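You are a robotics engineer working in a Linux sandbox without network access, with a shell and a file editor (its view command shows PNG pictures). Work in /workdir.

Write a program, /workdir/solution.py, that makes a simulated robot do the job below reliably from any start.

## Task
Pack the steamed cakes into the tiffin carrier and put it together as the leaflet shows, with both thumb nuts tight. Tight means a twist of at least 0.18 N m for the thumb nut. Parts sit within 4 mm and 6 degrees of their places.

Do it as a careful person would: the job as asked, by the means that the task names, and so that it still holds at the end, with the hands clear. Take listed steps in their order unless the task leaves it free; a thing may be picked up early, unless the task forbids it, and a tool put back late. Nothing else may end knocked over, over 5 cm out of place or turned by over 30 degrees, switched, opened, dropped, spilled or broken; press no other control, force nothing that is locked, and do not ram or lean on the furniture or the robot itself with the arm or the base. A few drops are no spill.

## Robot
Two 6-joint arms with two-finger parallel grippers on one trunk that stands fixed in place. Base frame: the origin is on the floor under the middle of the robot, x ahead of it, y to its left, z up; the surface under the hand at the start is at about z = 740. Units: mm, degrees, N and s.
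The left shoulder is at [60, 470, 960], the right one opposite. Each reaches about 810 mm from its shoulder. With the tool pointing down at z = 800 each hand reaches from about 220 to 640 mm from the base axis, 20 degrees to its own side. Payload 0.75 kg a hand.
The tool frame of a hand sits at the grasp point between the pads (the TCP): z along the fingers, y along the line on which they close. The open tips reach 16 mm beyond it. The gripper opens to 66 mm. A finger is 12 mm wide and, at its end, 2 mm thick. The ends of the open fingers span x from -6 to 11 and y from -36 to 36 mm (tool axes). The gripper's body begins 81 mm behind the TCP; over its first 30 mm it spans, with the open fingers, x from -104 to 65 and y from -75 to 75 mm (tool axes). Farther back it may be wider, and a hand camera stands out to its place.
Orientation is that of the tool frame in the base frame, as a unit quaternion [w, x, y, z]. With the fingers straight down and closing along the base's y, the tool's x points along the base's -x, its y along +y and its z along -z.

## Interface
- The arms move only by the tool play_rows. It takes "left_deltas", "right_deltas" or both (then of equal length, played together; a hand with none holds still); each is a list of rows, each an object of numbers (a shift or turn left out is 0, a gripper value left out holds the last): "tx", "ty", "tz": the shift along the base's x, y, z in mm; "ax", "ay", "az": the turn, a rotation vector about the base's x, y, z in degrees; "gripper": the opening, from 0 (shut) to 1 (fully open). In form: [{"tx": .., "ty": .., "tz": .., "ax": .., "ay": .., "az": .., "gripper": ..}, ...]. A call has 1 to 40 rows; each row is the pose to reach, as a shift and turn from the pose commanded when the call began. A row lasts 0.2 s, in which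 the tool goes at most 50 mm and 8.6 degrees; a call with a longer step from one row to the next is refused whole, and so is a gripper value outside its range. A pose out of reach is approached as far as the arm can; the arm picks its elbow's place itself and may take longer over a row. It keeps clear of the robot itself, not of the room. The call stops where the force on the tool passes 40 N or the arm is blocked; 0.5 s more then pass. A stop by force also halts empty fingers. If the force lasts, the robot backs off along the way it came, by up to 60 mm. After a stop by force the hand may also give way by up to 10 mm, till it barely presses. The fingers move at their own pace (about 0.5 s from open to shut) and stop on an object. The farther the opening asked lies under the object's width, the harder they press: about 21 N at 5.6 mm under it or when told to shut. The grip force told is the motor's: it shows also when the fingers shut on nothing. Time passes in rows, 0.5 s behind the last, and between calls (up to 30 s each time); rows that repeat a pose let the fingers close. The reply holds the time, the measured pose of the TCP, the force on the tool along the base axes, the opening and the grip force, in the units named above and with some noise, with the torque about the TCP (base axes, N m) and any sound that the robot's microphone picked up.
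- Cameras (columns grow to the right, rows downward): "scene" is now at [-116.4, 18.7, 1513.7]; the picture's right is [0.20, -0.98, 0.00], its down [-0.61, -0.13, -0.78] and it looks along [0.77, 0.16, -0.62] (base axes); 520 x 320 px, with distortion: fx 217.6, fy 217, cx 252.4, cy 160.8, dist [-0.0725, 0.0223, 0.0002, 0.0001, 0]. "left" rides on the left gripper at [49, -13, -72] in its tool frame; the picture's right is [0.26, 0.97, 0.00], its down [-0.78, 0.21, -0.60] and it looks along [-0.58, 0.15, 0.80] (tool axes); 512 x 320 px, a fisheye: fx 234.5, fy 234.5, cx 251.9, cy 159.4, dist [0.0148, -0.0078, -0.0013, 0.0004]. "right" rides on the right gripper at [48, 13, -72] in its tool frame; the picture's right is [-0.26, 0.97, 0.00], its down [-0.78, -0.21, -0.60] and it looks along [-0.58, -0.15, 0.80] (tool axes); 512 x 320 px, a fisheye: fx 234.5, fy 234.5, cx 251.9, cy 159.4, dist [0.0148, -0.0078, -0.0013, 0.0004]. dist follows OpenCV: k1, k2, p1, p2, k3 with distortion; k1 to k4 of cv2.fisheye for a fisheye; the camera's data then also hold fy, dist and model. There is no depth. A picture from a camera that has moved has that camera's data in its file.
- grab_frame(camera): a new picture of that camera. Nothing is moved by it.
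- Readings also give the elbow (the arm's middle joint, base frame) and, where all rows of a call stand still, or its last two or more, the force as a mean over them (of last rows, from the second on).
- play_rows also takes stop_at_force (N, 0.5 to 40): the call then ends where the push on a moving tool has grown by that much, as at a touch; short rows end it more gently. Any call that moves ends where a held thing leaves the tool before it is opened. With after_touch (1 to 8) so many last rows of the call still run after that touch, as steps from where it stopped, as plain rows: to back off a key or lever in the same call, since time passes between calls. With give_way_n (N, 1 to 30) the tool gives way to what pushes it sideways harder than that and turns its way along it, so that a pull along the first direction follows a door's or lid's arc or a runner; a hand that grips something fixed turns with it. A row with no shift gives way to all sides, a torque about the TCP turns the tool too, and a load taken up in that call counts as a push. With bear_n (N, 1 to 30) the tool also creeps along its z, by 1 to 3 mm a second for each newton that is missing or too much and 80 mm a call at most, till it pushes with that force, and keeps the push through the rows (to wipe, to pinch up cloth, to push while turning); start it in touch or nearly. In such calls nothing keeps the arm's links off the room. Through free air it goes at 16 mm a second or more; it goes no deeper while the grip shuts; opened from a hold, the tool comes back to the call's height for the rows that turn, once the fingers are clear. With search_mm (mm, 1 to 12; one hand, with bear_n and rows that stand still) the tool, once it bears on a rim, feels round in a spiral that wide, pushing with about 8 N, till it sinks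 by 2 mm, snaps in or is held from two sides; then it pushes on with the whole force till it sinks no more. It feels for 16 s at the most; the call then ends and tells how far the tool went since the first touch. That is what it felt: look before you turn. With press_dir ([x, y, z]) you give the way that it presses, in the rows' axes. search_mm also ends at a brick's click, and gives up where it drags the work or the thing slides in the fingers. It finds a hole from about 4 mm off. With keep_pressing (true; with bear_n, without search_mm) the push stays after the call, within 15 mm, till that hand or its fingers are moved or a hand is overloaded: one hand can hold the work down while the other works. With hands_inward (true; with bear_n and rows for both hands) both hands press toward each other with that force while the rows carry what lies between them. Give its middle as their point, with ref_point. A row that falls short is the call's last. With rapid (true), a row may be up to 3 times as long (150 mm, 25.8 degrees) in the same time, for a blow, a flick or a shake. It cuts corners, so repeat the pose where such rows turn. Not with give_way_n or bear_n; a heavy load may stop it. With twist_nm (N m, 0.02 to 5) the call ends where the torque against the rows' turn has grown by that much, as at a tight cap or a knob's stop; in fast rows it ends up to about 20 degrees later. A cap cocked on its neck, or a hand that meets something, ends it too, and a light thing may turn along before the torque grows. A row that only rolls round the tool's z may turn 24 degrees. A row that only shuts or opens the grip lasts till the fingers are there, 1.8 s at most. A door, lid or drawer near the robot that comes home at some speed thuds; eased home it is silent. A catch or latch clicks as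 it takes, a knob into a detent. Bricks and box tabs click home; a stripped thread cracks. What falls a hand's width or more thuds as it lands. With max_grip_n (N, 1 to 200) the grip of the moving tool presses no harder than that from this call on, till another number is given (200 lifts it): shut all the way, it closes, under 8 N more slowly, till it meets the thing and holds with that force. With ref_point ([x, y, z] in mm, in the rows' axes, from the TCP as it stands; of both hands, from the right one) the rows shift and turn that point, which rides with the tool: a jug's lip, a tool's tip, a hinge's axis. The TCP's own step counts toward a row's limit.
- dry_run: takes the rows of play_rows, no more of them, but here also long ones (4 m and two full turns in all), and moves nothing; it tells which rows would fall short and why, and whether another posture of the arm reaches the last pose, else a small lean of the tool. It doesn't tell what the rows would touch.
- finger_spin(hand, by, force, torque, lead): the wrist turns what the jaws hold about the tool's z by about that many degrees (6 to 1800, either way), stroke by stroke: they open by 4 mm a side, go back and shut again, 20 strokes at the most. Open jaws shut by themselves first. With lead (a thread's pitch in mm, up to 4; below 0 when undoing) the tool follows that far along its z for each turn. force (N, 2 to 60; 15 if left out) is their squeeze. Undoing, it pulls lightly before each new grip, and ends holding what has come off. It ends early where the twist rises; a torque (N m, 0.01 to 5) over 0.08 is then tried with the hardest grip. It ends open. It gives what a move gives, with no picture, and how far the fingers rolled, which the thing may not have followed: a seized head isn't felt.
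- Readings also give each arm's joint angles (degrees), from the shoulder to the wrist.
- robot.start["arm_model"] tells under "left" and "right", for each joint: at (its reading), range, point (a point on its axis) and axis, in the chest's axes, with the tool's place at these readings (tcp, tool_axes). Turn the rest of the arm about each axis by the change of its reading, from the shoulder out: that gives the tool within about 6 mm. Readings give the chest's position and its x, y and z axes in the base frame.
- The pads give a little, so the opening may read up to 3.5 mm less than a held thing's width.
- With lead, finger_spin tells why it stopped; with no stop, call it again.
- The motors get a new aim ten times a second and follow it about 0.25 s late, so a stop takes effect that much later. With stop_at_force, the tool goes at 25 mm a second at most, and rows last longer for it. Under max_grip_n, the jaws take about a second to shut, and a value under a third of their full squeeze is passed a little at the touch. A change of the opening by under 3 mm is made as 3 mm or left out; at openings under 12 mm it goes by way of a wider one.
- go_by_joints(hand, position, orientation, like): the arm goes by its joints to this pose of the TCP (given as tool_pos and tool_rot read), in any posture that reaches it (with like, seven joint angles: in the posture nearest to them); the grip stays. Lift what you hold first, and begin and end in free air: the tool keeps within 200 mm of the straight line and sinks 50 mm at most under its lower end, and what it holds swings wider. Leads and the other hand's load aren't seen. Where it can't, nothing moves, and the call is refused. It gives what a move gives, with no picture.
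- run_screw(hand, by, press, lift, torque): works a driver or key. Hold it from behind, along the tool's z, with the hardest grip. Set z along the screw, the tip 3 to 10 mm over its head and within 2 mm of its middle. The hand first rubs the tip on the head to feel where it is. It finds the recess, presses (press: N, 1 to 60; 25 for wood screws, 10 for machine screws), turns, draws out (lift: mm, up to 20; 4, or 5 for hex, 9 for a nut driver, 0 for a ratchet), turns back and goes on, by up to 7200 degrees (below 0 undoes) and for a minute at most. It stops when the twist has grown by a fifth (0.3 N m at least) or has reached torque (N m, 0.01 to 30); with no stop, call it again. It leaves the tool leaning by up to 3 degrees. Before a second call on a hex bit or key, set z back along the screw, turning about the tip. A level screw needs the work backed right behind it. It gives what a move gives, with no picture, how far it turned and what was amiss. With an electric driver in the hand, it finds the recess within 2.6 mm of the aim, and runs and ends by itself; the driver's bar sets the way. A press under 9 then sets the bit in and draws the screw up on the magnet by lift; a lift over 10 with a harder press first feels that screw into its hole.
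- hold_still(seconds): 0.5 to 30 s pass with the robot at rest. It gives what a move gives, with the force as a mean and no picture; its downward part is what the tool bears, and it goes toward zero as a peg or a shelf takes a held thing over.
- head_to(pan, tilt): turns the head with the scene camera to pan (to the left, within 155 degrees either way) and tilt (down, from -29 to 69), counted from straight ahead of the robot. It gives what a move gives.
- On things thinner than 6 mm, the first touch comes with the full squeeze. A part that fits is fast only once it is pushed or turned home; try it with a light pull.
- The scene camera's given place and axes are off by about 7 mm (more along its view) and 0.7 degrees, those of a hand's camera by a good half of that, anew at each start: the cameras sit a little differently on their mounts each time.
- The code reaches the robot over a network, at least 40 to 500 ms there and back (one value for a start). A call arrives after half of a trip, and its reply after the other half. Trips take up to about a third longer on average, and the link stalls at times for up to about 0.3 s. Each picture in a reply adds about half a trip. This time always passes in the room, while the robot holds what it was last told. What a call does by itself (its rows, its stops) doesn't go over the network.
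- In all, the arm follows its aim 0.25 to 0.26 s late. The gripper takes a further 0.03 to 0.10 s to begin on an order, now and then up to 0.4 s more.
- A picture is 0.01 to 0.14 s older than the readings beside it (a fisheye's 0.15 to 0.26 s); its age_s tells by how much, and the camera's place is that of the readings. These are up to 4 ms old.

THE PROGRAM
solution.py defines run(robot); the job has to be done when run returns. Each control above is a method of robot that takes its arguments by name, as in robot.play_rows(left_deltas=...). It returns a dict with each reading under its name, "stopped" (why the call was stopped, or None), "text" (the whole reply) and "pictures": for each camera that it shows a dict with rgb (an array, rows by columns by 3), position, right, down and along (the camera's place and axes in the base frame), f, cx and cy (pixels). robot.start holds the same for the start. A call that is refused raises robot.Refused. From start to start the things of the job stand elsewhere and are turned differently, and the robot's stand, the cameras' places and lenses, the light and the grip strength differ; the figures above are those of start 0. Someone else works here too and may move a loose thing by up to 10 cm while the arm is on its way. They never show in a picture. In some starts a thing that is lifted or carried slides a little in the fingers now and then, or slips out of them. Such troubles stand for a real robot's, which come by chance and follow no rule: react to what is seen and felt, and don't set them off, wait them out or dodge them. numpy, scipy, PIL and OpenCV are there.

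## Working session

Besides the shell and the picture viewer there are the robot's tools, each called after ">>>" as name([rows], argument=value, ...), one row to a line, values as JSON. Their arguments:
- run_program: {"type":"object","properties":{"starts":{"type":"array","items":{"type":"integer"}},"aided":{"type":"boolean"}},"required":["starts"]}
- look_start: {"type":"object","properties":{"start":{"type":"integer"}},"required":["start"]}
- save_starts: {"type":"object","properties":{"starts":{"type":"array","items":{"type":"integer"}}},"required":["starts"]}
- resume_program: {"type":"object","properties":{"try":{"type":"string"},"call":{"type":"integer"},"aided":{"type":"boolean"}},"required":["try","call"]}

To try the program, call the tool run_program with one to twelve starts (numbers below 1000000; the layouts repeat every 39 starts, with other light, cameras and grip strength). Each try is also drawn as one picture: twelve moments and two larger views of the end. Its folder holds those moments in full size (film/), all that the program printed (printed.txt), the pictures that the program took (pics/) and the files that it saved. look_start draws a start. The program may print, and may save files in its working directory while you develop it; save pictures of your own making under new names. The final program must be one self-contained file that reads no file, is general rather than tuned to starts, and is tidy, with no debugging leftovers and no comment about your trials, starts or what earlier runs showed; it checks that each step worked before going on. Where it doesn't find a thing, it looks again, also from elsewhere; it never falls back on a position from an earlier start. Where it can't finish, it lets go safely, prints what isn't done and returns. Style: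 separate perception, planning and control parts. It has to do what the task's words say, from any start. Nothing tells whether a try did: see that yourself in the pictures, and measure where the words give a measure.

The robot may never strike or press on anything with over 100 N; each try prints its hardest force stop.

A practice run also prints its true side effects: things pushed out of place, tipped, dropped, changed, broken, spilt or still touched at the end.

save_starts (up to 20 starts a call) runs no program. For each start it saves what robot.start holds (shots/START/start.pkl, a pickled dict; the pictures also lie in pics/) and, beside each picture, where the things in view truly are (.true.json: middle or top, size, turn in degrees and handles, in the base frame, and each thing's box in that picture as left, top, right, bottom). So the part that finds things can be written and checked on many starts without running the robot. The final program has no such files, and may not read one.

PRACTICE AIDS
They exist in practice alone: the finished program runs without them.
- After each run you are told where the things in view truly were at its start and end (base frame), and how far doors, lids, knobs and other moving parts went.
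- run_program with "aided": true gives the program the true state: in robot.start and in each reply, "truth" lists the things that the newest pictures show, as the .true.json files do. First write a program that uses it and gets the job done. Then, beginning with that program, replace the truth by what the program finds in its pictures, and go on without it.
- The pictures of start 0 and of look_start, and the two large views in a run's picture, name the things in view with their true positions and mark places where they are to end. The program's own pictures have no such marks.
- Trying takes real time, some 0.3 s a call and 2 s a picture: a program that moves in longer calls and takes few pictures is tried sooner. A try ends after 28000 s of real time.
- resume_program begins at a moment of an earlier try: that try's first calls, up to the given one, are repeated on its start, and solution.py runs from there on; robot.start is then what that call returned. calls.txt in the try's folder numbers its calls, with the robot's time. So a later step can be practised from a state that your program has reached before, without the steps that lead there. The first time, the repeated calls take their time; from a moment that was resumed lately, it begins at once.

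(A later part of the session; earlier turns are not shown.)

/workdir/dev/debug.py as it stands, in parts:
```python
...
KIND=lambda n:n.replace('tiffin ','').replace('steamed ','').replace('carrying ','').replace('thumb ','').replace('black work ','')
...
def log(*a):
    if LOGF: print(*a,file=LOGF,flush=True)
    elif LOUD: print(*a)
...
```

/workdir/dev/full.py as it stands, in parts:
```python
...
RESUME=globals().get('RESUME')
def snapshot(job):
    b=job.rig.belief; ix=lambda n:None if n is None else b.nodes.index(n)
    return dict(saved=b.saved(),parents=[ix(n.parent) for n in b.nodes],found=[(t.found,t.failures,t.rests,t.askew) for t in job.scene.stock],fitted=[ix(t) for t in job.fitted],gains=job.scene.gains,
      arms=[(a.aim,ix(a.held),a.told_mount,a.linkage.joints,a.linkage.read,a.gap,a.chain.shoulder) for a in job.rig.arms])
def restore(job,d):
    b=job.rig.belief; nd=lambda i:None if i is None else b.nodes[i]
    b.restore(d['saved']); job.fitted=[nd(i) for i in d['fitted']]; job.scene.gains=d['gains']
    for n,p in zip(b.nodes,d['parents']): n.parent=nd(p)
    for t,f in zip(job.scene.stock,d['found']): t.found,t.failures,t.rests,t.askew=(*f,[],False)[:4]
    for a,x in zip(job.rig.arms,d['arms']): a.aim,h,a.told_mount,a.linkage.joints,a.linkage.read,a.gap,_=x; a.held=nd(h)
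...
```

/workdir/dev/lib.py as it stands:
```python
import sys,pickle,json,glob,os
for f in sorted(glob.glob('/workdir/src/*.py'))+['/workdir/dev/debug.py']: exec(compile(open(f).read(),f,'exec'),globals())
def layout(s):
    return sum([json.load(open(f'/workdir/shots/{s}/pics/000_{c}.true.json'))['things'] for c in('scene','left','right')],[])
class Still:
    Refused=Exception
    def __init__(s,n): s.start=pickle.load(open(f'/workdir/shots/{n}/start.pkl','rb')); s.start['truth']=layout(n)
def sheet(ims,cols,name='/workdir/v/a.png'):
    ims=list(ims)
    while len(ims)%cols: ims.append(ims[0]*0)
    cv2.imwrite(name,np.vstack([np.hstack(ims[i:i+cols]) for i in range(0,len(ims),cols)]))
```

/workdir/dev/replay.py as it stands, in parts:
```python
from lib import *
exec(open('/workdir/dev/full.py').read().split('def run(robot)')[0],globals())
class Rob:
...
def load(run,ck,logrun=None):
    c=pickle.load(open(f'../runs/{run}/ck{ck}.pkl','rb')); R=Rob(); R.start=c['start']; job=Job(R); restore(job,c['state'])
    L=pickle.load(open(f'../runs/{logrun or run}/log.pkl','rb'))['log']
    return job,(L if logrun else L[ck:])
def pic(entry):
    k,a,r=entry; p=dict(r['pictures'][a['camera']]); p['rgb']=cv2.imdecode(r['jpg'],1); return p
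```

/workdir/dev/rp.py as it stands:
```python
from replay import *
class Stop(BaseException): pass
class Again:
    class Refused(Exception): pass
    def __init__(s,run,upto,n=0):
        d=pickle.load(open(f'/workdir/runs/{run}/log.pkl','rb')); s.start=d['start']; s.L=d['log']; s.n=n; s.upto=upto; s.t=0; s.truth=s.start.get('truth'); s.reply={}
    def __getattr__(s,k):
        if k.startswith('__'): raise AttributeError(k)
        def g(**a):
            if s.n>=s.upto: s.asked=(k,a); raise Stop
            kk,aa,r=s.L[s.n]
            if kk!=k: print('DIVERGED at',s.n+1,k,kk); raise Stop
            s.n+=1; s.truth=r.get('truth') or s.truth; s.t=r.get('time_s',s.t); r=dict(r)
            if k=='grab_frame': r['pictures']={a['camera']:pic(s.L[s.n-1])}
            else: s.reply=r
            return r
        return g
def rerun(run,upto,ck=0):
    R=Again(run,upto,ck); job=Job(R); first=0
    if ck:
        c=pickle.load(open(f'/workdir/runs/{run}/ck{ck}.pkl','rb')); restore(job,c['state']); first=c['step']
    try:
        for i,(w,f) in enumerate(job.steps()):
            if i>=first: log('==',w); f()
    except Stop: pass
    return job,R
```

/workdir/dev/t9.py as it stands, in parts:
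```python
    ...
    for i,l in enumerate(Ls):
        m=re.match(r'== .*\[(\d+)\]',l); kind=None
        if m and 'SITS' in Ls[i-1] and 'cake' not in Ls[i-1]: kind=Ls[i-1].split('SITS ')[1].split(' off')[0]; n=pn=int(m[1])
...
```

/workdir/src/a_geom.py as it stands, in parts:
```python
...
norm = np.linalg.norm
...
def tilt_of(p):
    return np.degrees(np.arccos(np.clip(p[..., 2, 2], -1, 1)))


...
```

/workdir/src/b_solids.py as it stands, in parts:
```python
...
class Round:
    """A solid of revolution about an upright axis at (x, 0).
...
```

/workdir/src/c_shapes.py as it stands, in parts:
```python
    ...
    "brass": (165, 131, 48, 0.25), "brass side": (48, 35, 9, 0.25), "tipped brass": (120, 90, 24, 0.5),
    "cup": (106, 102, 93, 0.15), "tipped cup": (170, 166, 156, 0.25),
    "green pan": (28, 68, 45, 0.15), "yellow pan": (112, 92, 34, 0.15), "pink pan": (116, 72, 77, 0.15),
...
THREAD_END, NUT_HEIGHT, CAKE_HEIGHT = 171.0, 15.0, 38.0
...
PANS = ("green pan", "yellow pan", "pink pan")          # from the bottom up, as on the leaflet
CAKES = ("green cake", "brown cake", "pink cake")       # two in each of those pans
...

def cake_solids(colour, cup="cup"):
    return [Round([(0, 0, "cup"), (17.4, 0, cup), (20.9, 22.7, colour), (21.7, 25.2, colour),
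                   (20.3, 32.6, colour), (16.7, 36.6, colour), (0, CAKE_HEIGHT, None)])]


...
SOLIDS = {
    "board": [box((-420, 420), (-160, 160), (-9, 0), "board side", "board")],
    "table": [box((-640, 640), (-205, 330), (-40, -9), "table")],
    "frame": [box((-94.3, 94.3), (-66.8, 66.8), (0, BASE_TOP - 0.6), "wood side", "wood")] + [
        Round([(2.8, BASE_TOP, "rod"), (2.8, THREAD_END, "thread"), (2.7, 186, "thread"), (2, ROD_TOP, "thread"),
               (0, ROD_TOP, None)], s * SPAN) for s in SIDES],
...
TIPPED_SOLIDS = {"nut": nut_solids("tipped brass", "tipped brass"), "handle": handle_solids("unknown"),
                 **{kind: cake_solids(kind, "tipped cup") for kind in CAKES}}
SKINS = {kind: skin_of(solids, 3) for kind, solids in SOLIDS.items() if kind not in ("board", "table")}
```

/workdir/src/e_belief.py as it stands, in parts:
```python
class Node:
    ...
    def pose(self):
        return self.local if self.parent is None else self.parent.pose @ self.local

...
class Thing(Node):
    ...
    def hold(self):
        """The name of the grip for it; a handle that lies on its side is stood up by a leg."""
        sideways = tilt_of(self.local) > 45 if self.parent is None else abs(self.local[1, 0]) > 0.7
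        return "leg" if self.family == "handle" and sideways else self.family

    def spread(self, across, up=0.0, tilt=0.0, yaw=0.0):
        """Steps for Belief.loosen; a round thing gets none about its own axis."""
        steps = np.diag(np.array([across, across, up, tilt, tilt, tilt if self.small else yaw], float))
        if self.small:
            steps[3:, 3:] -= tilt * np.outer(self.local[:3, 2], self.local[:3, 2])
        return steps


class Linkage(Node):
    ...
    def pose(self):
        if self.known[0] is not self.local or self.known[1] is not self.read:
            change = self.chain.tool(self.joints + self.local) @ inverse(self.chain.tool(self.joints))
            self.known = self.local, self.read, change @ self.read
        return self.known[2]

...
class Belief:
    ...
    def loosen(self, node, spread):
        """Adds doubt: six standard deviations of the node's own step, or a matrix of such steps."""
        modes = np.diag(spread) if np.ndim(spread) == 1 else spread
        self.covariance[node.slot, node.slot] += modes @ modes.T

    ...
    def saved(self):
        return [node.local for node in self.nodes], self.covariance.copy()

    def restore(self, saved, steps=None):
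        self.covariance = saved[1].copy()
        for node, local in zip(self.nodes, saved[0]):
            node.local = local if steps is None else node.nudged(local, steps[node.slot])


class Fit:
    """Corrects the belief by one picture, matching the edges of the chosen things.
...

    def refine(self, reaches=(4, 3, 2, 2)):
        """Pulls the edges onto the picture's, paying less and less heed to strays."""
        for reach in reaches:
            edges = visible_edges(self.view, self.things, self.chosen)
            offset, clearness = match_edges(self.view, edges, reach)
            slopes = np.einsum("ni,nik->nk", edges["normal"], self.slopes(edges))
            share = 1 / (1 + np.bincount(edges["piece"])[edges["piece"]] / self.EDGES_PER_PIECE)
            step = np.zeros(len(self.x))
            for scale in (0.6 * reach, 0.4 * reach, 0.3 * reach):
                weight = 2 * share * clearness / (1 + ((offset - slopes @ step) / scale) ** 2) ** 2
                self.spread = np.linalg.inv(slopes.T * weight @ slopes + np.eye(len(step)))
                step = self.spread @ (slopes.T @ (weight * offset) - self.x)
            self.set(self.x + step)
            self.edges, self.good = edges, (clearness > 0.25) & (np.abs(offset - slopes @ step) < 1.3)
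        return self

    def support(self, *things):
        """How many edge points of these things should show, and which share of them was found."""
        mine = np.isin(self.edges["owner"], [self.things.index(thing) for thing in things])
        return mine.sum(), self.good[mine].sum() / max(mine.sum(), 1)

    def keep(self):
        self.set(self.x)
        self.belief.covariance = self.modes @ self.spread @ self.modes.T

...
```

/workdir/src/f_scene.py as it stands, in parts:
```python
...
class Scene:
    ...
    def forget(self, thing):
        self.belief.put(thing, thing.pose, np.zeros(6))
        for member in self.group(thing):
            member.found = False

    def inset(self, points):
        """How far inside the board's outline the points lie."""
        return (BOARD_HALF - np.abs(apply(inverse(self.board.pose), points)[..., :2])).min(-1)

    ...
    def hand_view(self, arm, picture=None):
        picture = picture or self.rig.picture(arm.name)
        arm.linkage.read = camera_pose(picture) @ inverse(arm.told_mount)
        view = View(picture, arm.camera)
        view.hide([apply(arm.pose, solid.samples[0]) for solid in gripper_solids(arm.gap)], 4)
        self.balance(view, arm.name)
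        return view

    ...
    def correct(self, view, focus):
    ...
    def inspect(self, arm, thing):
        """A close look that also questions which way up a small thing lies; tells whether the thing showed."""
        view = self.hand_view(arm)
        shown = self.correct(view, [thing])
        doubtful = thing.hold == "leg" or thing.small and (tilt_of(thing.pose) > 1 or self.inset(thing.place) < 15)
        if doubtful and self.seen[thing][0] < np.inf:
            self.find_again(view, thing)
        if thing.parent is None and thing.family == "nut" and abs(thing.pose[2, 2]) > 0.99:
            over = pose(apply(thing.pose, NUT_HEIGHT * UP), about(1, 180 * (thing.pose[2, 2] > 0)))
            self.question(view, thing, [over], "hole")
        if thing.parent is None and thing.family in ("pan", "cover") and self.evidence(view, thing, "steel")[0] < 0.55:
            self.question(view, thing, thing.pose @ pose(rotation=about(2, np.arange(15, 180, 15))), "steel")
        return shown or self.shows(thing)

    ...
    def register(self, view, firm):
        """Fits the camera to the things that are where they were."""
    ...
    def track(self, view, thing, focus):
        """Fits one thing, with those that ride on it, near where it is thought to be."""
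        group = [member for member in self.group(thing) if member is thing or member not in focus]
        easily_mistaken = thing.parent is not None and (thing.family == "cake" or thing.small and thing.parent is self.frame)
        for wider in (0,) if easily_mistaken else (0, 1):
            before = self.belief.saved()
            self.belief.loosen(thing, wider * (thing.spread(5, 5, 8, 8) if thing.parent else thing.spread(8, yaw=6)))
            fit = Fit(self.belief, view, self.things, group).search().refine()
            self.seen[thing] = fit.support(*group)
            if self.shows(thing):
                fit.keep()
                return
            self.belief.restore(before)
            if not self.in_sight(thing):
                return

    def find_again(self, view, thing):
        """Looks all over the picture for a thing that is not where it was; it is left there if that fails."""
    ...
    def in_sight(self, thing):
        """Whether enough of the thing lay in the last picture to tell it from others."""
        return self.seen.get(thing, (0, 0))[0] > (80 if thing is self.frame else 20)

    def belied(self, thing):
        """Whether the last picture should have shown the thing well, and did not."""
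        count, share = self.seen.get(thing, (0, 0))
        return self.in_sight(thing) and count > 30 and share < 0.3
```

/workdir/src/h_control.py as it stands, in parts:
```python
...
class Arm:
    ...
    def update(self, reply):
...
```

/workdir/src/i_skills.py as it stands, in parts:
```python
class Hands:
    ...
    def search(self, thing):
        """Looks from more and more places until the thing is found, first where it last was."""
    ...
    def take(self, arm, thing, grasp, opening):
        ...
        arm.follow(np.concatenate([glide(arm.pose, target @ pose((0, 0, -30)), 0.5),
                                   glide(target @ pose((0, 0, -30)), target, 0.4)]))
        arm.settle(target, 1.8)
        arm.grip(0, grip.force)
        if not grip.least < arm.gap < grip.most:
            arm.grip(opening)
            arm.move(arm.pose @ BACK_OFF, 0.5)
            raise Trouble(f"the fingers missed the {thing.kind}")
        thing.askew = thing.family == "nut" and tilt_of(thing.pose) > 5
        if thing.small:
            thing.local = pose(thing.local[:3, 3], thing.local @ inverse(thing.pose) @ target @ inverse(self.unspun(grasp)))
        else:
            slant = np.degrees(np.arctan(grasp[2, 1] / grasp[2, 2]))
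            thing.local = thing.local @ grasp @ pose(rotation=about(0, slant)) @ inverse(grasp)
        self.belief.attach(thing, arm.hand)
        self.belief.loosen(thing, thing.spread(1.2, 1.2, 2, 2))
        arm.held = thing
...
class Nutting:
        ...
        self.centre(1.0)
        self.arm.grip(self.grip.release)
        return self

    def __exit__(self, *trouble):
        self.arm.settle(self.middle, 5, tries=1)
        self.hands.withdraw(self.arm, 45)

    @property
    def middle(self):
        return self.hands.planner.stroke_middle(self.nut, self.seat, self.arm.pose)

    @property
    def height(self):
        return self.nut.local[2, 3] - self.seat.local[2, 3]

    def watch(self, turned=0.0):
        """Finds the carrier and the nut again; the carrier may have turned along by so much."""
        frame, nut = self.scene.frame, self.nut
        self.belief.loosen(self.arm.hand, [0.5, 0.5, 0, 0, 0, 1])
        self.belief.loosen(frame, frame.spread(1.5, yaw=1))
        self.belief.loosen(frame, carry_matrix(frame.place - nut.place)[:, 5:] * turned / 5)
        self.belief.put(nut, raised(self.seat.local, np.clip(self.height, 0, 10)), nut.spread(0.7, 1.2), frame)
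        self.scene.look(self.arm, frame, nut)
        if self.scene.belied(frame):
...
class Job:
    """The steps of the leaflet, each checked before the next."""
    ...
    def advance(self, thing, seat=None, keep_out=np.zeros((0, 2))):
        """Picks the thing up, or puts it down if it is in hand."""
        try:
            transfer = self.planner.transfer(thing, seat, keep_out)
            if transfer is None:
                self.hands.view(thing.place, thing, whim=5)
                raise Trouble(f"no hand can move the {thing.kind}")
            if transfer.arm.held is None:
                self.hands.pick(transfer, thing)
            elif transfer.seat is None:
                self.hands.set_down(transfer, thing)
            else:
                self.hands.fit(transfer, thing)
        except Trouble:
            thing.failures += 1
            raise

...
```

View /workdir/v/a.png

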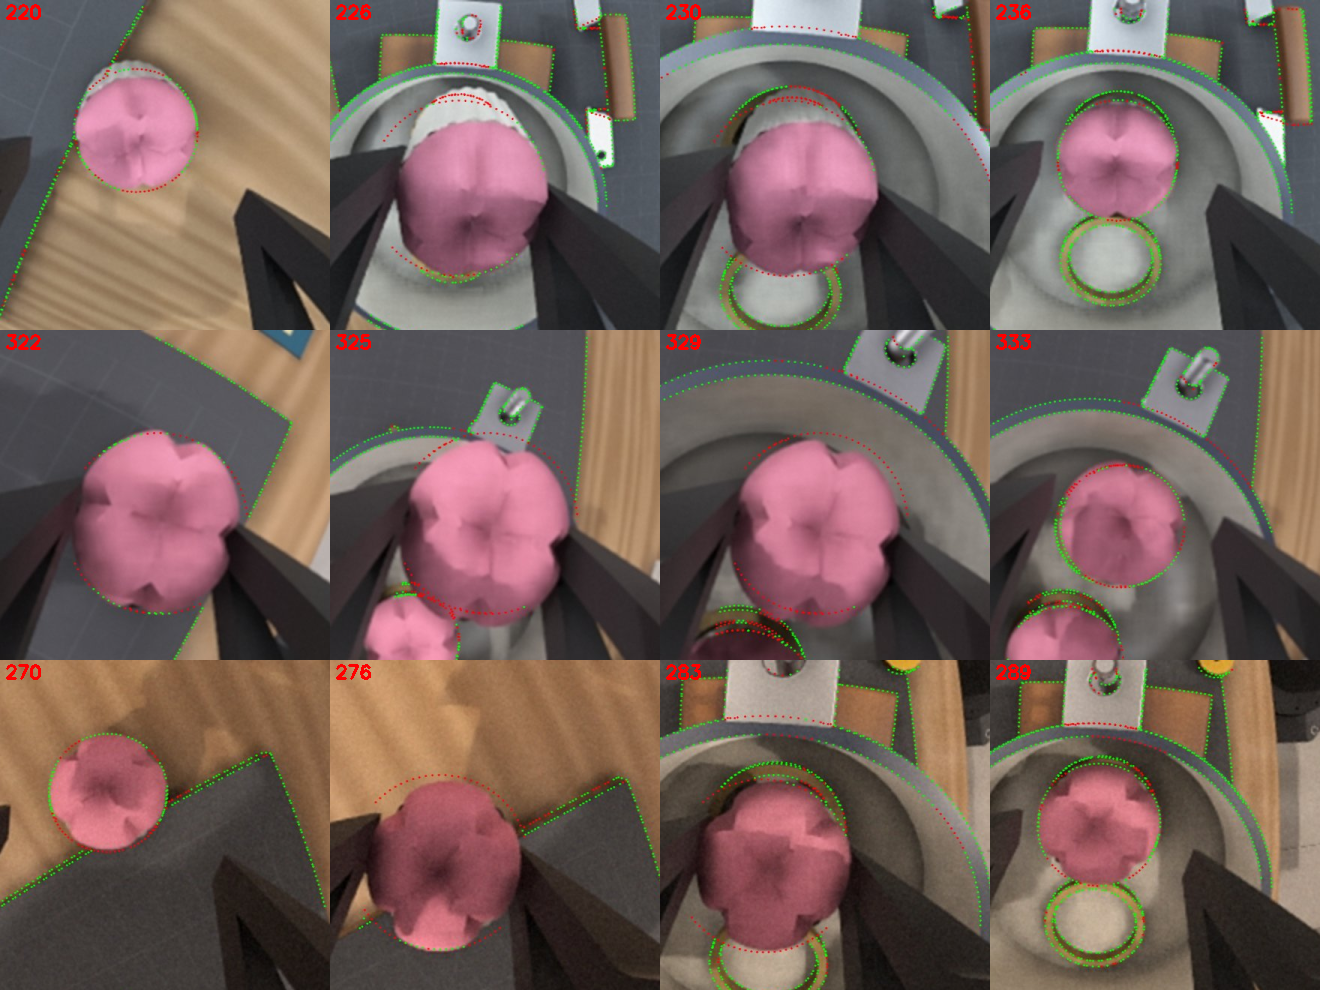

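```bash
cd /workdir; cat > dev/t29.py <<'EOF'
import re,sys,glob,numpy as np
rows=[]
for f in sorted(sum([glob.glob(f'/workdir/runs/{r}_*/log.txt') for r in sys.argv[1:]],[])):
    cur=None
    for l in open(f):
        if 'TAKE' in l and 'cake True' in l: cur=dict(run=f.split('/')[-2],sh=[],err=None,n=[])
        m=re.search(r'\[(\d+)\] t=.* (\w+) cake (\d+) ([\d.]+) true\[([^\]]*)\] tilt (\d+)/(\d+)',l)
        if m and cur is not None:
            fr=re.search(r'frame \d+ [\d.]+ true\[([^\]]*)\]',l)
            cur['sh'].append(float(m[4])); cur['n'].append(int(m[1]))
            if fr: cur.setdefault('e',[]).append((np.array(m[5].split(),float)-np.array(fr[1].split(),float),int(m[7])))
        if 'SITS' in l and 'cake' in l and cur:
            cur['end']=int(re.search(r'tilt \d+/(\d+)',l)[1]); cur['kind']=l.split()[1]; rows.append(cur); cur=None
for r in rows:
    e,t=r['e'][min(2,len(r['e'])-1)]; r['h']=np.hypot(*e[:2]); r['t']=t; r['z']=e[2]
print(len(rows),'h pct',np.percentile([r['h'] for r in rows],[50,75,90,97]))
for r in sorted(rows,key=lambda r:np.mean(r['sh'][1:4]))[:32]+[r for r in rows if (r['h']>2.3 or r['t']>5 or r['end']>2) and np.mean(r['sh'][1:4])>.42]:
    print(r['run'][:3],r['run'][9:],r['n'][0],r['kind'][0],r['sh'][:4],f"h {r['h']:.1f} z {r['z']:.0f} t {r['t']} end {r['end']}")
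EOF
python3 dev/t29.py 025 030
```

```text
134 h pct [1.41421356 2.23606798 3.11359436 3.60555128]
030 219 322 p [0.47, 0.04, 0.32, 0.2] h 2.8 z -3 t 1 end 13
025 118 409 p [0.41, 0.23, 0.21, 0.19] h 2.0 z 3 t 3 end 12
025 135 304 p [0.63, 0.16, 0.18, 0.31] h 2.0 z 0 t 2 end 0
025 147 265 b [0.37, 0.23, 0.24, 0.18] h 2.0 z 0 t 2 end 0
030 196 285 p [0.59, 0.2, 0.2, 0.28] h 3.2 z -1 t 2 end 0
030 200 147 b [0.65, 0.19, 0.21, 0.29] h 1.0 z 3 t 1 end 0
030 213 328 p [0.51, 0.14, 0.23, 0.35] h 1.4 z -3 t 1 end 0
030 213 130 g [0.4, 0.24, 0.25, 0.27] h 1.4 z -1 t 1 end 0
030 213 256 b [0.46, 0.22, 0.27, 0.29] h 2.8 z -4 t 1 end 0
025 139 202 b [0.53, 0.31, 0.34, 0.16] h 1.4 z 2 t 0 end 0
025 125 143 g [0.42, 0.26, 0.2, 0.36] h 2.0 z 2 t 4 end 0
025 139 234 b [0.48, 0.2, 0.31, 0.33] h 2.0 z -2 t 0 end 0
030 203 249 b [0.5, 0.25, 0.28, 0.36] h 2.2 z -3 t 3 end 0
030 229 276 p [0.33, 0.33, 0.37, 0.2] h 3.6 z 4 t 16 end 12
030 203 293 p [0.47, 0.26, 0.33, 0.31] h 3.0 z 0 t 1 end 0
025 122 181 b [0.53, 0.27, 0.35, 0.29] h 0.0 z 0 t 1 end 0
030 196 231 b [0.6, 0.29, 0.33, 0.3] h 1.0 z -1 t 1 end 0
030 211 140 g [0.38, 0.19, 0.41, 0.32] h 2.2 z 0 t 4 end 0
025 133 322 p [0.46, 0.27, 0.24, 0.43] h 2.2 z -1 t 2 end 0
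025 136 255 p [0.49, 0.25, 0.28, 0.41] h 1.4 z 0 t 2 end 0
030 232 341 p [0.34, 0.31, 0.3, 0.33] h 1.0 z 0 t 3 end 0
030 200 221 p [0.46, 0.3, 0.26, 0.4] h 3.0 z -2 t 21 end 0
025 147 303 p [0.37, 0.37, 0.35, 0.25] h 3.2 z 0 t 2 end 0
030 200 180 b [0.53, 0.33, 0.34, 0.3] h 1.0 z 0 t 1 end 0
030 219 245 b [0.6, 0.38, 0.35, 0.24] h 2.2 z 0 t 1 end 0
025 133 241 b [0.47, 0.32, 0.38, 0.31] h 4.1 z -1 t 1 end 0
030 225 252 p [0.38, 0.37, 0.37, 0.27] h 2.0 z 1 t 3 end 0
030 214 74 g [0.36, 0.24, 0.35, 0.44] h 1.4 z 4 t 3 end 0
030 214 180 b [0.61, 0.34, 0.36, 0.35] h 2.0 z 0 t 1 end 0
030 217 161 b [0.58, 0.37, 0.33, 0.37] h 1.0 z 0 t 1 end 0
030 229 116 g [0.34, 0.35, 0.33, 0.39] h 2.0 z -1 t 1 end 0
030 214 257 p [0.44, 0.29, 0.39, 0.42] h 0.0 z 0 t 1 end 0
025 133 139 g [0.42, 0.5, 0.55, 0.39] h 3.6 z 0 t 2 end 0
025 136 223 p [0.43, 0.46, 0.48, 0.39] h 3.6 z 2 t 3 end 13
025 139 131 g [0.48, 0.51, 0.69, 0.45] h 2.8 z 0 t 1 end 0
025 150 205 b [0.65, 0.48, 0.49, 0.46] h 3.0 z 0 t 1 end 0
025 154 554 p [0.45, 0.43, 0.55, 0.48] h 4.5 z 0 t 20 end 13
030 200 62 g [0.52, 0.53, 0.49, 0.63] h 3.2 z 0 t 1 end 0
030 200 93 g [0.44, 0.61, 0.48, 0.61] h 3.2 z -1 t 1 end 0
030 223 235 p [0.44, 0.6, 0.61, 0.16] h 3.0 z 0 t 1 end 0
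```

```bash
cd /workdir; cat > dev/t30.py <<'EOF'
import re,sys,glob,cv2,numpy as np
rows=[]
for spec in sys.argv[1:]:
    run,st,n=spec.split(':'); d=f'/workdir/runs/{run}_start{st}'
    ns=sorted(int(f[-8:-4]) for f in glob.glob(d+'/o*.jpg')); i=ns.index(int(n)); ims=[]
    for k in ns[i:i+4]:
        im=cv2.imread(f'{d}/o{k:04d}.jpg')[60:460,340:740]; im=cv2.resize(im,(300,300),interpolation=cv2.INTER_AREA); cv2.putText(im,f'{st}:{k}',(5,18),0,0.6,(0,0,255),2); ims.append(im)
    rows.append(np.hstack(ims))
cv2.imwrite('/workdir/v/a.png',np.vstack(rows))
EOF
python3 dev/t30.py 030:196:285 030:200:147 025:118:409 025:136:223
```

```text
(no output)
```

View /workdir/v/a.png

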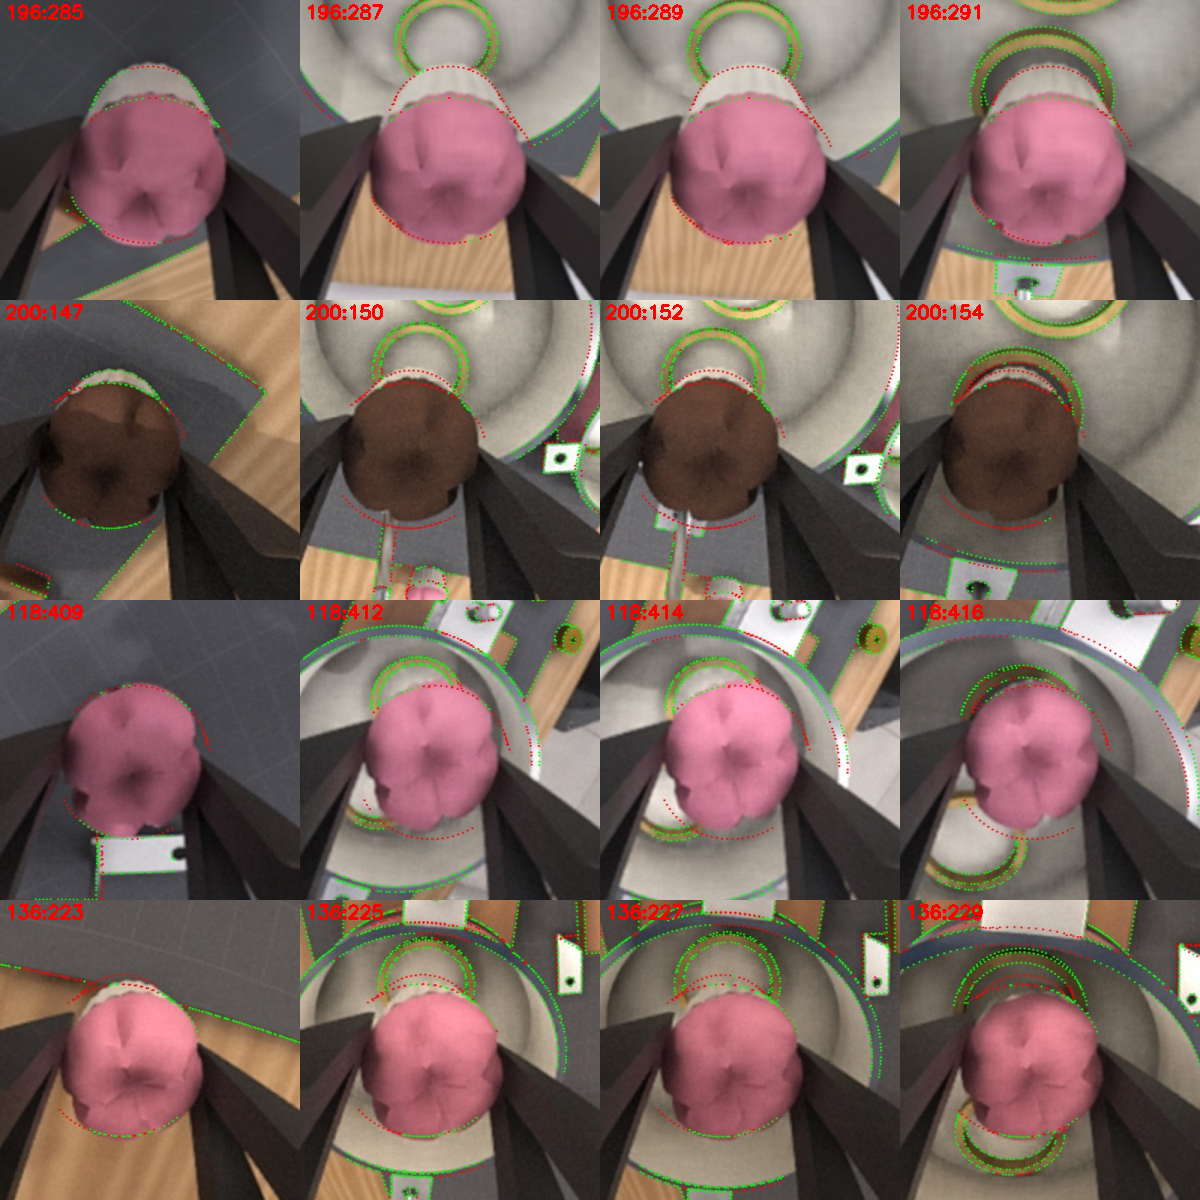

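```bash
cd /workdir; cat > dev/t28.py <<'EOF'
import pickle,sys,glob
for f in sorted(sum([glob.glob(f'/workdir/runs/{r}_*/log.pkl') for r in sys.argv[1:]],[])):
    d=pickle.load(open(f,'rb')); last={}; worst={}
    for n,(k,a,r) in enumerate(d['log']):
        tr=r.get('truth') or []; fr=[x for x in tr if 'frame' in x['name']]
        for c in('green','brown','pink'):
            cs=[x for x in tr if x['name'].startswith(c) and 'cake' in x['name'] and x['centre'][2]>780]
            if len(cs)==2: last[c]=(n+1,[(int(x['centre'][2]),x.get('tilt',0)) for x in cs])
    print(f.split('/')[-2],len(d['log']),*[f'{c[0]}@{v[0]} '+' '.join(f'{z}/{t}' for z,t in v[1]) for c,v in last.items()],sep=' | ')
EOF
python3 dev/t28.py 025 030; python3 -c "
import pickle
d=pickle.load(open('/workdir/runs/030_start214/log.pkl','rb'))
print([x for x in d['log'][229][2]['truth'] if 'pink steamed' in x['name']][0])"
```

```text
025_start118 | 731 | g@731 788/0 788/0 | b@731 838/0 838/0 | p@731 890/1 888/1
025_start122 | 372 | g@372 788/0 788/0 | b@372 838/0 838/0 | p@372 888/0 888/0
025_start125 | 695 | g@695 788/0 788/0 | b@695 838/0 838/0 | p@695 888/0 888/0
025_start133 | 798 | g@798 788/0 788/0 | b@798 838/0 838/0 | p@798 888/0 888/0
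025_start135 | 750 | g@750 788/0 788/0 | b@750 838/0 838/0 | p@750 888/0 888/0
025_start136 | 694 | g@694 788/0 788/0 | b@694 838/0 838/0 | p@694 888/0 888/0
025_start139 | 736 | g@736 788/0 788/0 | b@736 838/0 838/0 | p@736 888/0 888/0
025_start142 | 109
025_start147 | 526 | g@526 788/0 788/0 | b@526 838/0 838/0 | p@526 888/0 888/0
025_start150 | 688 | g@688 788/0 788/0 | b@688 838/0 838/0 | p@688 888/0 888/0
025_start151 | 253 | g@164 788/0 791/12
025_start154 | 1173 | g@1173 788/0 788/0 | b@1173 838/0 838/0 | p@1173 888/0 888/0
030_start196 | 695 | g@695 788/0 788/0 | b@695 838/0 838/0 | p@695 888/0 888/0
030_start200 | 642 | g@642 788/0 788/0 | b@642 838/0 838/0 | p@642 888/0 888/0
030_start203 | 746 | g@746 788/0 788/0 | b@746 838/0 838/0 | p@746 888/0 888/0
030_start211 | 700 | g@700 788/0 788/0 | b@700 838/0 838/0 | p@700 888/0 888/0
030_start213 | 744 | g@744 788/0 788/0 | b@744 838/0 838/0 | p@744 888/0 888/0
030_start214 | 692 | g@692 788/0 788/0 | b@692 838/0 838/0 | p@692 888/0 888/0
030_start217 | 676 | g@676 788/0 788/0 | b@676 838/0 838/0 | p@676 888/0 888/0
030_start219 | 755 | g@755 788/0 788/0 | b@755 838/0 838/0 | p@755 888/0 888/0
030_start223 | 662 | g@662 788/0 788/0 | b@662 838/0 838/0 | p@662 888/0 888/0
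030_start225 | 749 | g@749 788/0 788/0 | b@749 838/0 838/0 | p@749 888/0 888/0
030_start229 | 708 | g@708 788/0 788/0 | b@708 838/0 838/0 | p@708 888/0 888/0
030_start232 | 803 | g@803 788/0 788/0 | b@803 838/0 838/0 | p@803 888/0 888/0
{'name': 'pink steamed cake', 'centre': [503.0, 216.0, 902.0], 'size': [42.0, 42.0, 38.0], 'yaw': 81.0, 'tilt': 26, 'foot_top_z': [875.0, 930.0]}
```

```bash
cd /workdir/dev; cat > t31.py <<'EOF'
# snapshots just before the first in-hand look of each fitted cake
from rp import *
import re,io,contextlib
src=open('/workdir/dev/full.py').read(); exec(src[src.index('def snapshot'):src.index('def restore')])
import replay as _r,lib as _l; _r.DRAW=_l.DRAW=False
out=[]
for d in sorted(glob.glob('/workdir/runs/030_*'))[int(sys.argv[1])::2]:
    run_=d.split('/')[-1]; lines=open(d+'/log.txt').read().split('\n'); ck=None
    for i,l in enumerate(lines):
        m=re.match(r'== .*\[(\d+)\]',l)
        if m: ck=int(m[1])
        m=re.match(r'  -- fit \[(\d+)\]',l)
        if m and 'cake' in lines[i-1]:
            n=int(m[1])
            with contextlib.redirect_stdout(io.StringIO()): job,R=rerun(run_,n-1,ck)
            if R.n==n-1 and job.rig.left.held is not None: out.append((run_,n,snapshot(job)))
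            else: print('skip',run_,n)
pickle.dump(out,open(f'/tmp/cakes{sys.argv[1]}.pkl','wb')); print(len(out))
EOF
export OMP_NUM_THREADS=1; (timeout 560 python3 t31.py 0 & timeout 560 python3 t31.py 1; wait) 2>&1 | tail; cat replay.py | head -40
```

```text
36
skip 030_start213 224
skip 030_start213 226
skip 030_start217 236
34
from lib import *
exec(open('/workdir/dev/full.py').read().split('def run(robot)')[0],globals())
class Rob:
    Refused=Exception; n=0; t=0; truth=None
def load(run,ck,logrun=None):
    c=pickle.load(open(f'../runs/{run}/ck{ck}.pkl','rb')); R=Rob(); R.start=c['start']; job=Job(R); restore(job,c['state'])
    L=pickle.load(open(f'../runs/{logrun or run}/log.pkl','rb'))['log']
    return job,(L if logrun else L[ck:])
def pic(entry):
    k,a,r=entry; p=dict(r['pictures'][a['camera']]); p['rgb']=cv2.imdecode(r['jpg'],1); return p
```

```bash
cd /workdir; python3 - <<'EOF'
exec(open('/dev/stdin').read()) if False else None
def sub(path, pairs):
    s=open(path).read()
    for a,b in pairs:
        assert s.count(a)==1,(path,a,s.count(a))
        s=s.replace(a,b)
    open(path,'w').write(s)
sub('src/e_belief.py',[
('''    def refine(self, reaches=(4, 3, 2, 2)):
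        """Pulls the edges onto the picture's, paying less and less heed to strays."""
        for reach in reaches:
''','''    def refine(self, slack=1):
        """Pulls the edges onto the picture's, paying less and less heed to strays; slack is for an uneven outline."""
        for reach in slack * np.array([4, 3, 2, 2]):
'''),
('weight = 2 * share * clearness / (1 + ((offset - slopes @ step) / scale) ** 2) ** 2','weight = 2 * share * clearness / (slack * (1 + ((offset - slopes @ step) / scale) ** 2)) ** 2'),
('(np.abs(offset - slopes @ step) < 1.3)','(np.abs(offset - slopes @ step) < 1.3 * slack)'),
])
open('/tmp/sub.py','w').write('''def sub(path, pairs):
    s=open(path).read()
    for a,b in pairs:
        assert s.count(a)==1,(path,a,s.count(a))
        s=s.replace(a,b)
    open(path,'w').write(s)
''')
EOF
cat > dev/t32.py <<'EOF'
from rp import *
import replay as _r,lib as _l; _r.DRAW=_l.DRAW=False
import copy
data=sum([pickle.load(open(f'/tmp/cakes{k}.pkl','rb')) for k in (0,1)],[]); logs={}
if not os.path.exists('/tmp/cakelogs.pkl'):
    for run_,n,s in data:
        if run_ not in logs: logs={**{k:v for k,v in logs.items() if isinstance(k,tuple)},run_:pickle.load(open(f'/workdir/runs/{run_}/log.pkl','rb'))}
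        logs[run_,n]=(logs[run_]['start'],logs[run_]['log'][n-1:n+12])
    pickle.dump({k:v for k,v in logs.items() if isinstance(k,tuple)},open('/tmp/cakelogs.pkl','wb'))
logs=pickle.load(open('/tmp/cakelogs.pkl','rb'))
def evaluate(slack,slide,dr,search=True):
    for k in CAKES:
        SOLIDS[k]=[Round([(0, 0, "cup"), (17.4, 0, 'cup'), (20.9-dr*.5, 22.7, k), (21.7-dr, 25.2, k),(20.3-dr, 32.6, k), (16.7-dr, 36.6, k), (0, CAKE_HEIGHT, None)])]
    E=[]
    for run_,n,s in data:
        R=Rob(); R.start,L=logs[run_,n]; job=Job(R); restore(job,copy.deepcopy(s)); arm=job.rig.left; t=arm.held; sc=job.scene; looks=0; sh=[]
        for e in L:
            if e[0]!='grab_frame':
                for a in job.rig.arms: a.update(e[2])
                continue
            view=sc.hand_view(arm,pic(e)); looks+=1
            job.rig.belief.loosen(t,t.spread(slide,slide,.3,.3) if looks==2 else t.spread(min(slide,.4),min(slide,.4),.3,.3))
            sc.register(view,[x for x in sc.things if x is not sc.table and x is not t])
            before=sc.belief.saved(); f=Fit(sc.belief,view,sc.things,[t])
            if search: f.search()
            f.refine(slack); sh.append(f.support(t)[1])
            if sh[-1]>.33: f.keep()
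            else: sc.belief.restore(before)
            if looks==4: break
        def err(x):
            c=min((y for y in e[2]['truth'] if KIND(y['name'])==x.kind),key=lambda y:norm(middle(x)-y['centre'])); return middle(x)-c['centre'],c.get('tilt',0)
        pan=next(x for x in sc.things if x.kind==PANS[CAKES.index(t.kind)])
        d=err(t)[0]-err(pan)[0]; E.append((*d,err(t)[1],np.mean(sh),*(arm.pose[:3,:3].T@d)))
    E=np.array(E); ok=E[:,3]<6; h=norm(E[ok,:2],axis=1)
    print(f'slack {slack} slide {slide} dr {dr} search {search}: h rms {np.sqrt((h**2).mean()):.2f} >2.6: {(h>2.6).sum()} max {h.max():.1f} z rms {np.sqrt((E[ok,2]**2).mean()):.2f} share {E[ok,4].mean():.2f} min {E[ok,4].min():.2f} tool mean',E[ok,5:].mean(0),'sd',E[ok,5:].std(0),flush=True)
for a in sys.argv[1:]: evaluate(*eval(a))
EOF
cd dev; export OMP_NUM_THREADS=1; time python3 t32.py 1,.2,0; (timeout 400 python3 t32.py 3,1.5,0 3,1.5,1 & timeout 400 python3 t32.py 3,1.5,1,False 1,1.5,1; wait)
```

```text
slack 1 slide 0.2 dr 0 search True: h rms 1.76 >2.6: 9 max 4.1 z rms 1.61 share 0.43 min 0.26 tool mean [-0.5  0.4  0.9] sd [0.6 1.4 1.4]
slack 3 slide 1.5 dr 1 search False: h rms 1.34 >2.6: 2 max 2.8 z rms 1.33 share 0.78 min 0.49 tool mean [-0.1  0.3  0.5] sd [0.9 1.  1.2]
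slack 3 slide 1.5 dr 0 search True: h rms 1.79 >2.6: 7 max 3.8 z rms 2.39 share 0.75 min 0.53 tool mean [-1.1  0.4  2. ] sd [0.7 1.2 1.2]
slack 1 slide 1.5 dr 1 search True: h rms 1.57 >2.6: 4 max 4.5 z rms 1.75 share 0.48 min 0.35 tool mean [-0.   0.3  0.4] sd [1.  1.1 1.7]
slack 3 slide 1.5 dr 1 search True: h rms 1.37 >2.6: 2 max 4.1 z rms 1.25 share 0.79 min 0.57 tool mean [-0.1  0.3  0.5] sd [0.8 1.  1.2]
real	1m36.055s
user	1m34.460s
sys	0m0.410s
```

```bash
cd /workdir/dev; export OMP_NUM_THREADS=1; (timeout 560 python3 t32.py 4,1.5,1.3,False 3,1.5,1.4,False 3,.8,1.3,False 2,1.5,1.3,True & timeout 560 python3 t32.py 5,1.5,1.3,False 4,2.5,1.3,False 4,1.5,1.8,False 3,.2,1.3,False; wait)
```

```text
slack 5 slide 1.5 dr 1.3 search False: h rms 1.24 >2.6: 1 max 2.7 z rms 1.11 share 0.88 min 0.65 tool mean [0.2 0.3 0.2] sd [0.8 0.9 1.1]
slack 4 slide 1.5 dr 1.3 search False: h rms 1.26 >2.6: 1 max 2.8 z rms 1.14 share 0.84 min 0.60 tool mean [0.2 0.3 0.1] sd [0.8 1.  1.1]
slack 4 slide 2.5 dr 1.3 search False: h rms 1.35 >2.6: 4 max 3.1 z rms 1.36 share 0.84 min 0.59 tool mean [0.2 0.3 0.2] sd [0.9 1.  1.3]
slack 3 slide 1.5 dr 1.4 search False: h rms 1.30 >2.6: 1 max 2.7 z rms 1.32 share 0.78 min 0.50 tool mean [0.2 0.2 0.1] sd [0.9 1.  1.3]
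slack 3 slide 0.8 dr 1.3 search False: h rms 1.21 >2.6: 0 max 2.5 z rms 1.17 share 0.78 min 0.52 tool mean [0.1 0.2 0.2] sd [0.8 0.9 1.1]
slack 4 slide 1.5 dr 1.8 search False: h rms 1.46 >2.6: 4 max 3.2 z rms 1.43 share 0.83 min 0.59 tool mean [ 0.7  0.2 -0.2] sd [0.9 1.  1.3]
slack 3 slide 0.2 dr 1.3 search False: h rms 1.13 >2.6: 1 max 2.7 z rms 1.13 share 0.78 min 0.48 tool mean [0.1 0.1 0.2] sd [0.7 0.9 1.1]
slack 2 slide 1.5 dr 1.3 search True: h rms 1.42 >2.6: 3 max 4.1 z rms 1.45 share 0.68 min 0.49 tool mean [0.3 0.2 0.3] sd [0.8 1.  1.4]
```

```bash
cd /workdir/dev; cat > t33.py <<'EOF'
from rp import *
import replay as _r,lib as _l,re,copy; _r.DRAW=_l.DRAW=False
if not os.path.exists('/tmp/free.pkl'):
    out=[]
    for d in sorted(glob.glob('/workdir/runs/030_*')):
        D=pickle.load(open(d+'/log.pkl','rb'))
        for m in re.finditer(r'== put a (\w+ cake).*\[(\d+)\].*\n.*PLAN \w+ cake \[([^\]]*)\]',open(d+'/log.txt').read()):
            n=int(m[2]); L=D['log'][n:n+6]; k=[e[0] for e in L].index('grab_frame')
            out.append((D['start'],pickle.load(open(f'{d}/ck{n}.pkl','rb'))['state'],L[:k+1],np.array(m[3].split(),float)))
    pickle.dump(out,open('/tmp/free.pkl','wb'))
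data=pickle.load(open('/tmp/free.pkl','rb'))
def evaluate(dr):
    for k in CAKES:
        for T,cup in((SOLIDS,'cup'),(TIPPED_SOLIDS,'tipped cup')): T[k]=[Round([(0, 0, "cup"), (17.4, 0, cup), (20.9-dr*.5, 22.7, k), (21.7-dr, 25.2, k),(20.3-dr, 32.6, k), (16.7-dr, 36.6, k), (0, CAKE_HEIGHT, None)])]
    E=[]
    for start,s,L,p in data:
        R=Rob(); R.start=start; job=Job(R); restore(job,copy.deepcopy(s)); sc=job.scene
        for e in L[:-1]:
            for a in job.rig.arms: a.update(e[2])
        e=L[-1]; arm=getattr(job.rig,e[1]['camera']); t=min(sc.things,key=lambda t:norm(t.place-p))
        sc.belief.loosen(t,t.spread(1.5,yaw=1)); view=sc.hand_view(arm,pic(e)); sc.correct(view,[t]); sh=sc.seen[t][1]; p0=t.place
        sc.find_again(view,t); found=sc.seen[t][0]==np.inf
        c=min((y for y in e[2]['truth'] if KIND(y['name'])==t.kind),key=lambda y:norm(middle(t)-y['centre']))
        E.append((sh,found,abs(tilt_of(t.pose)-c.get('tilt',0))>8,norm(t.place-p0),c.get('tilt',0)>5))
    E=np.array(E); print(dr,len(E),'share',E[:,0].mean().round(2),np.percentile(E[:,0],[0,10]).round(2).tolist(),'found',E[:,1].sum(),'wrong tilt',E[:,2].sum(),'of tilted',E[:,4].sum(),E[E[:,4]>0,2].sum(),flush=True)
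for a in sys.argv[1:]: evaluate(float(a))
EOF
export OMP_NUM_THREADS=1; python3 t33.py; (timeout 560 python3 t33.py 0 0.7 & timeout 560 python3 t33.py 1.3 1; wait)
```

```text
0.0 72 share 0.77 [0.36, 0.61] found 51.0 wrong tilt 6.0 of tilted 12.0 3.0
1.3 72 share 0.58 [0.35, 0.4] found 18.0 wrong tilt 19.0 of tilted 12.0 2.0
0.7 72 share 0.62 [0.33, 0.49] found 23.0 wrong tilt 18.0 of tilted 12.0 2.0
1.0 72 share 0.58 [0.3, 0.45] found 22.0 wrong tilt 18.0 of tilted 12.0 2.0
```

```bash
cd /workdir; python3 - <<'EOF'
exec(open('/tmp/sub.py').read())
sub('src/c_shapes.py',[
('''def cake_solids(colour, cup="cup"):
    return [Round([(0, 0, "cup"), (17.4, 0, cup), (20.9, 22.7, colour), (21.7, 25.2, colour),
                   (20.3, 32.6, colour), (16.7, 36.6, colour), (0, CAKE_HEIGHT, None)])]
''','''def cake_solids(colour, cup="cup", less=0.0):
    dome = [(radius - less, z, colour) for radius, z in ((21.7, 25.2), (20.3, 32.6), (16.7, 36.6))]
    return [Round([(0, 0, "cup"), (17.4, 0, cup), (20.9 - less / 2, 22.7, colour), *dome, (0, CAKE_HEIGHT, None)])]
'''),
('''SKINS = {kind''','''# From as near as the fingers, a cake's notches show and make it slimmer.
HELD_SOLIDS = {kind: cake_solids(kind, less=1.3) for kind in CAKES}
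SKINS = {kind'''),
])
sub('src/e_belief.py',[
('''    @property
    def solids(self):
        return (TIPPED_SOLIDS if self.kind in TIPPED_SOLIDS and tilt_of(self.pose) > 38 else SOLIDS)[self.kind]
''','''    @property
    def held(self):
        return self.parent is not None and not isinstance(self.parent, Thing)

    @property
    def solids(self):
        variants = TIPPED_SOLIDS if tilt_of(self.pose) > 38 else HELD_SOLIDS if self.held else SOLIDS
        return variants.get(self.kind, SOLIDS[self.kind])
'''),
('''sideways = tilt_of(self.local) > 45 if self.parent is None else abs(self.local[1, 0]) > 0.7''','''sideways = abs(self.local[1, 0]) > 0.7 if self.held else tilt_of(self.pose) > 45'''),
])
sub('src/f_scene.py',[
('''            fit = Fit(self.belief, view, self.things, group).search().refine()
            self.seen[thing] = fit.support(*group)
''','''            fit = Fit(self.belief, view, self.things, group)
            fit = fit.refine(slack=4) if thing.held and thing.family == "cake" else fit.search().refine()
            self.seen[thing] = fit.support(*group)
'''),
('abs(thing.pose[2, 2]) > 0.99','abs(thing.pose[2, 2]) > 0.95'),
('''        return self.in_sight(thing) and count > 30 and share < 0.3''','''        return count > 30 and share < (0.3 if self.in_sight(thing) else 0.15)'''),
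])
sub('src/i_skills.py',[
('''thing.askew = thing.family == "nut" and tilt_of(thing.pose) > 5''','''thing.askew = thing.small and (tilt_of(thing.pose) > 5 or abs(self.scene.inset(thing.place)) < 20)'''),
('''                self.hands.view(thing.place, thing, whim=5)
                raise''','''                self.hands.view(thing.place, thing, whim=5)
                if thing.small and not thing.held:
                    self.scene.forget(thing)
                raise'''),
])
EOF
cat > dev/rg.sh <<'EOF'
#!/bin/bash
# rg.sh run a b : log lines between calls a and b
awk -v a=$2 -v b=$3 '{ if (match($0,/\[[0-9]+\] t=/)) {n=substr($0,RSTART+1,RLENGTH-5)+0} if(n>=a&&n<=b) print }' /workdir/runs/$1/log.txt | grep -v "settled\|in hand\|nut \[.*in tool" | sed 's/look [0-9.]*s//; s/  */ /g; s/ tilt 0\/0//g; s/ dyaw -*0//g' | cut -c1-${4:-170}
EOF
chmod +x dev/rg.sh; grep -n "PRINT\|^==" runs/030_start213/log.txt | sed -n 7,14p | cut -c1-120; dev/rg.sh 030_start213 196 240
```

```text
191:== put a brown cake in the yellow pan [183] t=443
194:PRINT Trying again: the brown cake is not where it was.
202:PRINT Trying again: the fingers missed the brown cake.
205:PRINT Trying again: the brown cake is not where it was.
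242:== put a brown cake in the yellow pan [236] t=561
272:== put the pink pan on the frame [266] t=622
296:== put a pink cake in the pink pan [289] t=677
315:== put a pink cake in the pink pan [308] t=718
 [200] t=484 brown cake 35 0.29 true[ 55 -270 28] tilt 75/80; BAD [('frame', 268, 0.04), ('green pan', 246, 0.1), ('yellow pan', 131, 0.05)]
PRINT Trying again: the brown cake is not where it was.
 [202] t=493 BAD [('frame', 74, 0.11), ('yellow pan', 685, 0.09), ('pink cake', 72, 0.25)]
 FOUND pink pan [392.3 298.7 749. ] yaw -88.8 tilt 0.0 true[ 9 -8 0] dyaw -1
 FOUND brown cake [499.2 510. 756.9] yaw 93.0 tilt 79.6 true[ 13 -10 0] tilt 80/80
 PLAN brown cake [499.2 510. 756.9] yaw 93.0 tilt 79.6 left pick -> park [390.4 457.6 751.7] yaw 30.0 tilt 9.0 cost 10.1 lean 25>46 (1.0s)
 [205] t=504 brown cake 184 0.73 true[ 14 -12 0] tilt 80/80; BAD [('frame', 202, 0.06), ('green pan', 155, 0.39)]
 TAKE brown cake True gap 38.4
 [211] t=516 brown cake 73 0.41 true[ 15 -11 0] tilt 81/78; BAD [('frame', 97, 0.05), ('green pan', 160, 0.38)]
 PLAN brown cake [500.2 509.4 786.3] yaw -85.3 tilt 81.0 left held -> park [391.1 457.4 751.7] yaw 30.0 tilt 9.0 cost 9.1 lean 85>47 (0.6s)
 [213] t=522 brown cake 72 0.38 true[13 -8 1] tilt 10/7; BAD [('board', 90, 0.39), ('frame', 15, 0.07)]
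 [218] t=529 brown cake 106 0.60 true[13 -9 0]; BAD [('frame', 19, 0.16)]
 PLAN brown cake [390.3 456.7 749. ] yaw 30.0 tilt 0.0 left pick -> seat [547.5 345.7 819.1] yaw 88.1 tilt 0.1 cost 4.4 lean 0>0 (0.5s)
 [220] t=534 brown cake 104 0.61 true[13 -8 0]; BAD [('frame', 169, 0.1), ('green pan', 187, 0.13), ('yellow pan', 40, 0.17)]
 TAKE brown cake True gap 34.8
 [224] t=542 brown cake 112 0.53 true[14 -7 -1] tilt 1/0; BAD [('frame', 131, 0.21), ('green pan', 102, 0.33), ('pink cake', 15, 0.33)]
 PLAN brown cake [389.9 458.7 777.5] yaw -29.8 tilt 0.8 left held -> seat [547.5 345.7 819. ] yaw 88.1 tilt 0.2 cost 4.0 lean 0>0 (0.1s)
 -- fit [224]
 [226] t=549 frame 528 0.91 true[ 9 -12 0]; brown cake 114 0.51 true[ 11 -10 -2] tilt 1/1; BAD [('board', 30, 0.3)]
 PLAN brown cake [547.8 341.4 882.4] yaw 88.2 tilt 0.9 left held -> seat [561.2 371.6 818.7] yaw 88.0 tilt 0.5 cost 3.1 lean 1>1 (0.1s)
 -- fit [226]
 [228] t=551 frame 472 0.82 true[ 10 -12 0]; brown cake 113 0.35 true[ 12 -11 -1] tilt 1/1; 
 [230] t=553 frame 492 0.81 true[ 9 -12 0]; brown cake 115 0.40 true[ 12 -11 -1] tilt 0/1; 
 [232] t=555 frame 514 0.81 true[ 9 -12 0]; brown cake 110 0.37 true[ 12 -11 -1] tilt 0/1; 
 [236] t=561 frame 567 0.77 true[ 9 -12 0]; brown cake 125 0.74 true[ 12 -11 0] tilt 3/0; 
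 SITS brown cake off [ 1.8 -0.8 -0.4] tilt 3.0 true[ 12 -11 0] tilt 3/0
== put a brown cake in the yellow pan [236] t=561
 PLAN brown cake [ 597.5 -294. 749. ] yaw 0.0 tilt 0.0 right pick -> park [378.1 -14.1 749. ] yaw -90.0 tilt 0.0 cost 8.5 lean 11>11 (0.6s)
 [238] t=567 brown cake 96 0.79 true[ -4 -14 0]; 
 TAKE brown cake True gap 35.7
```

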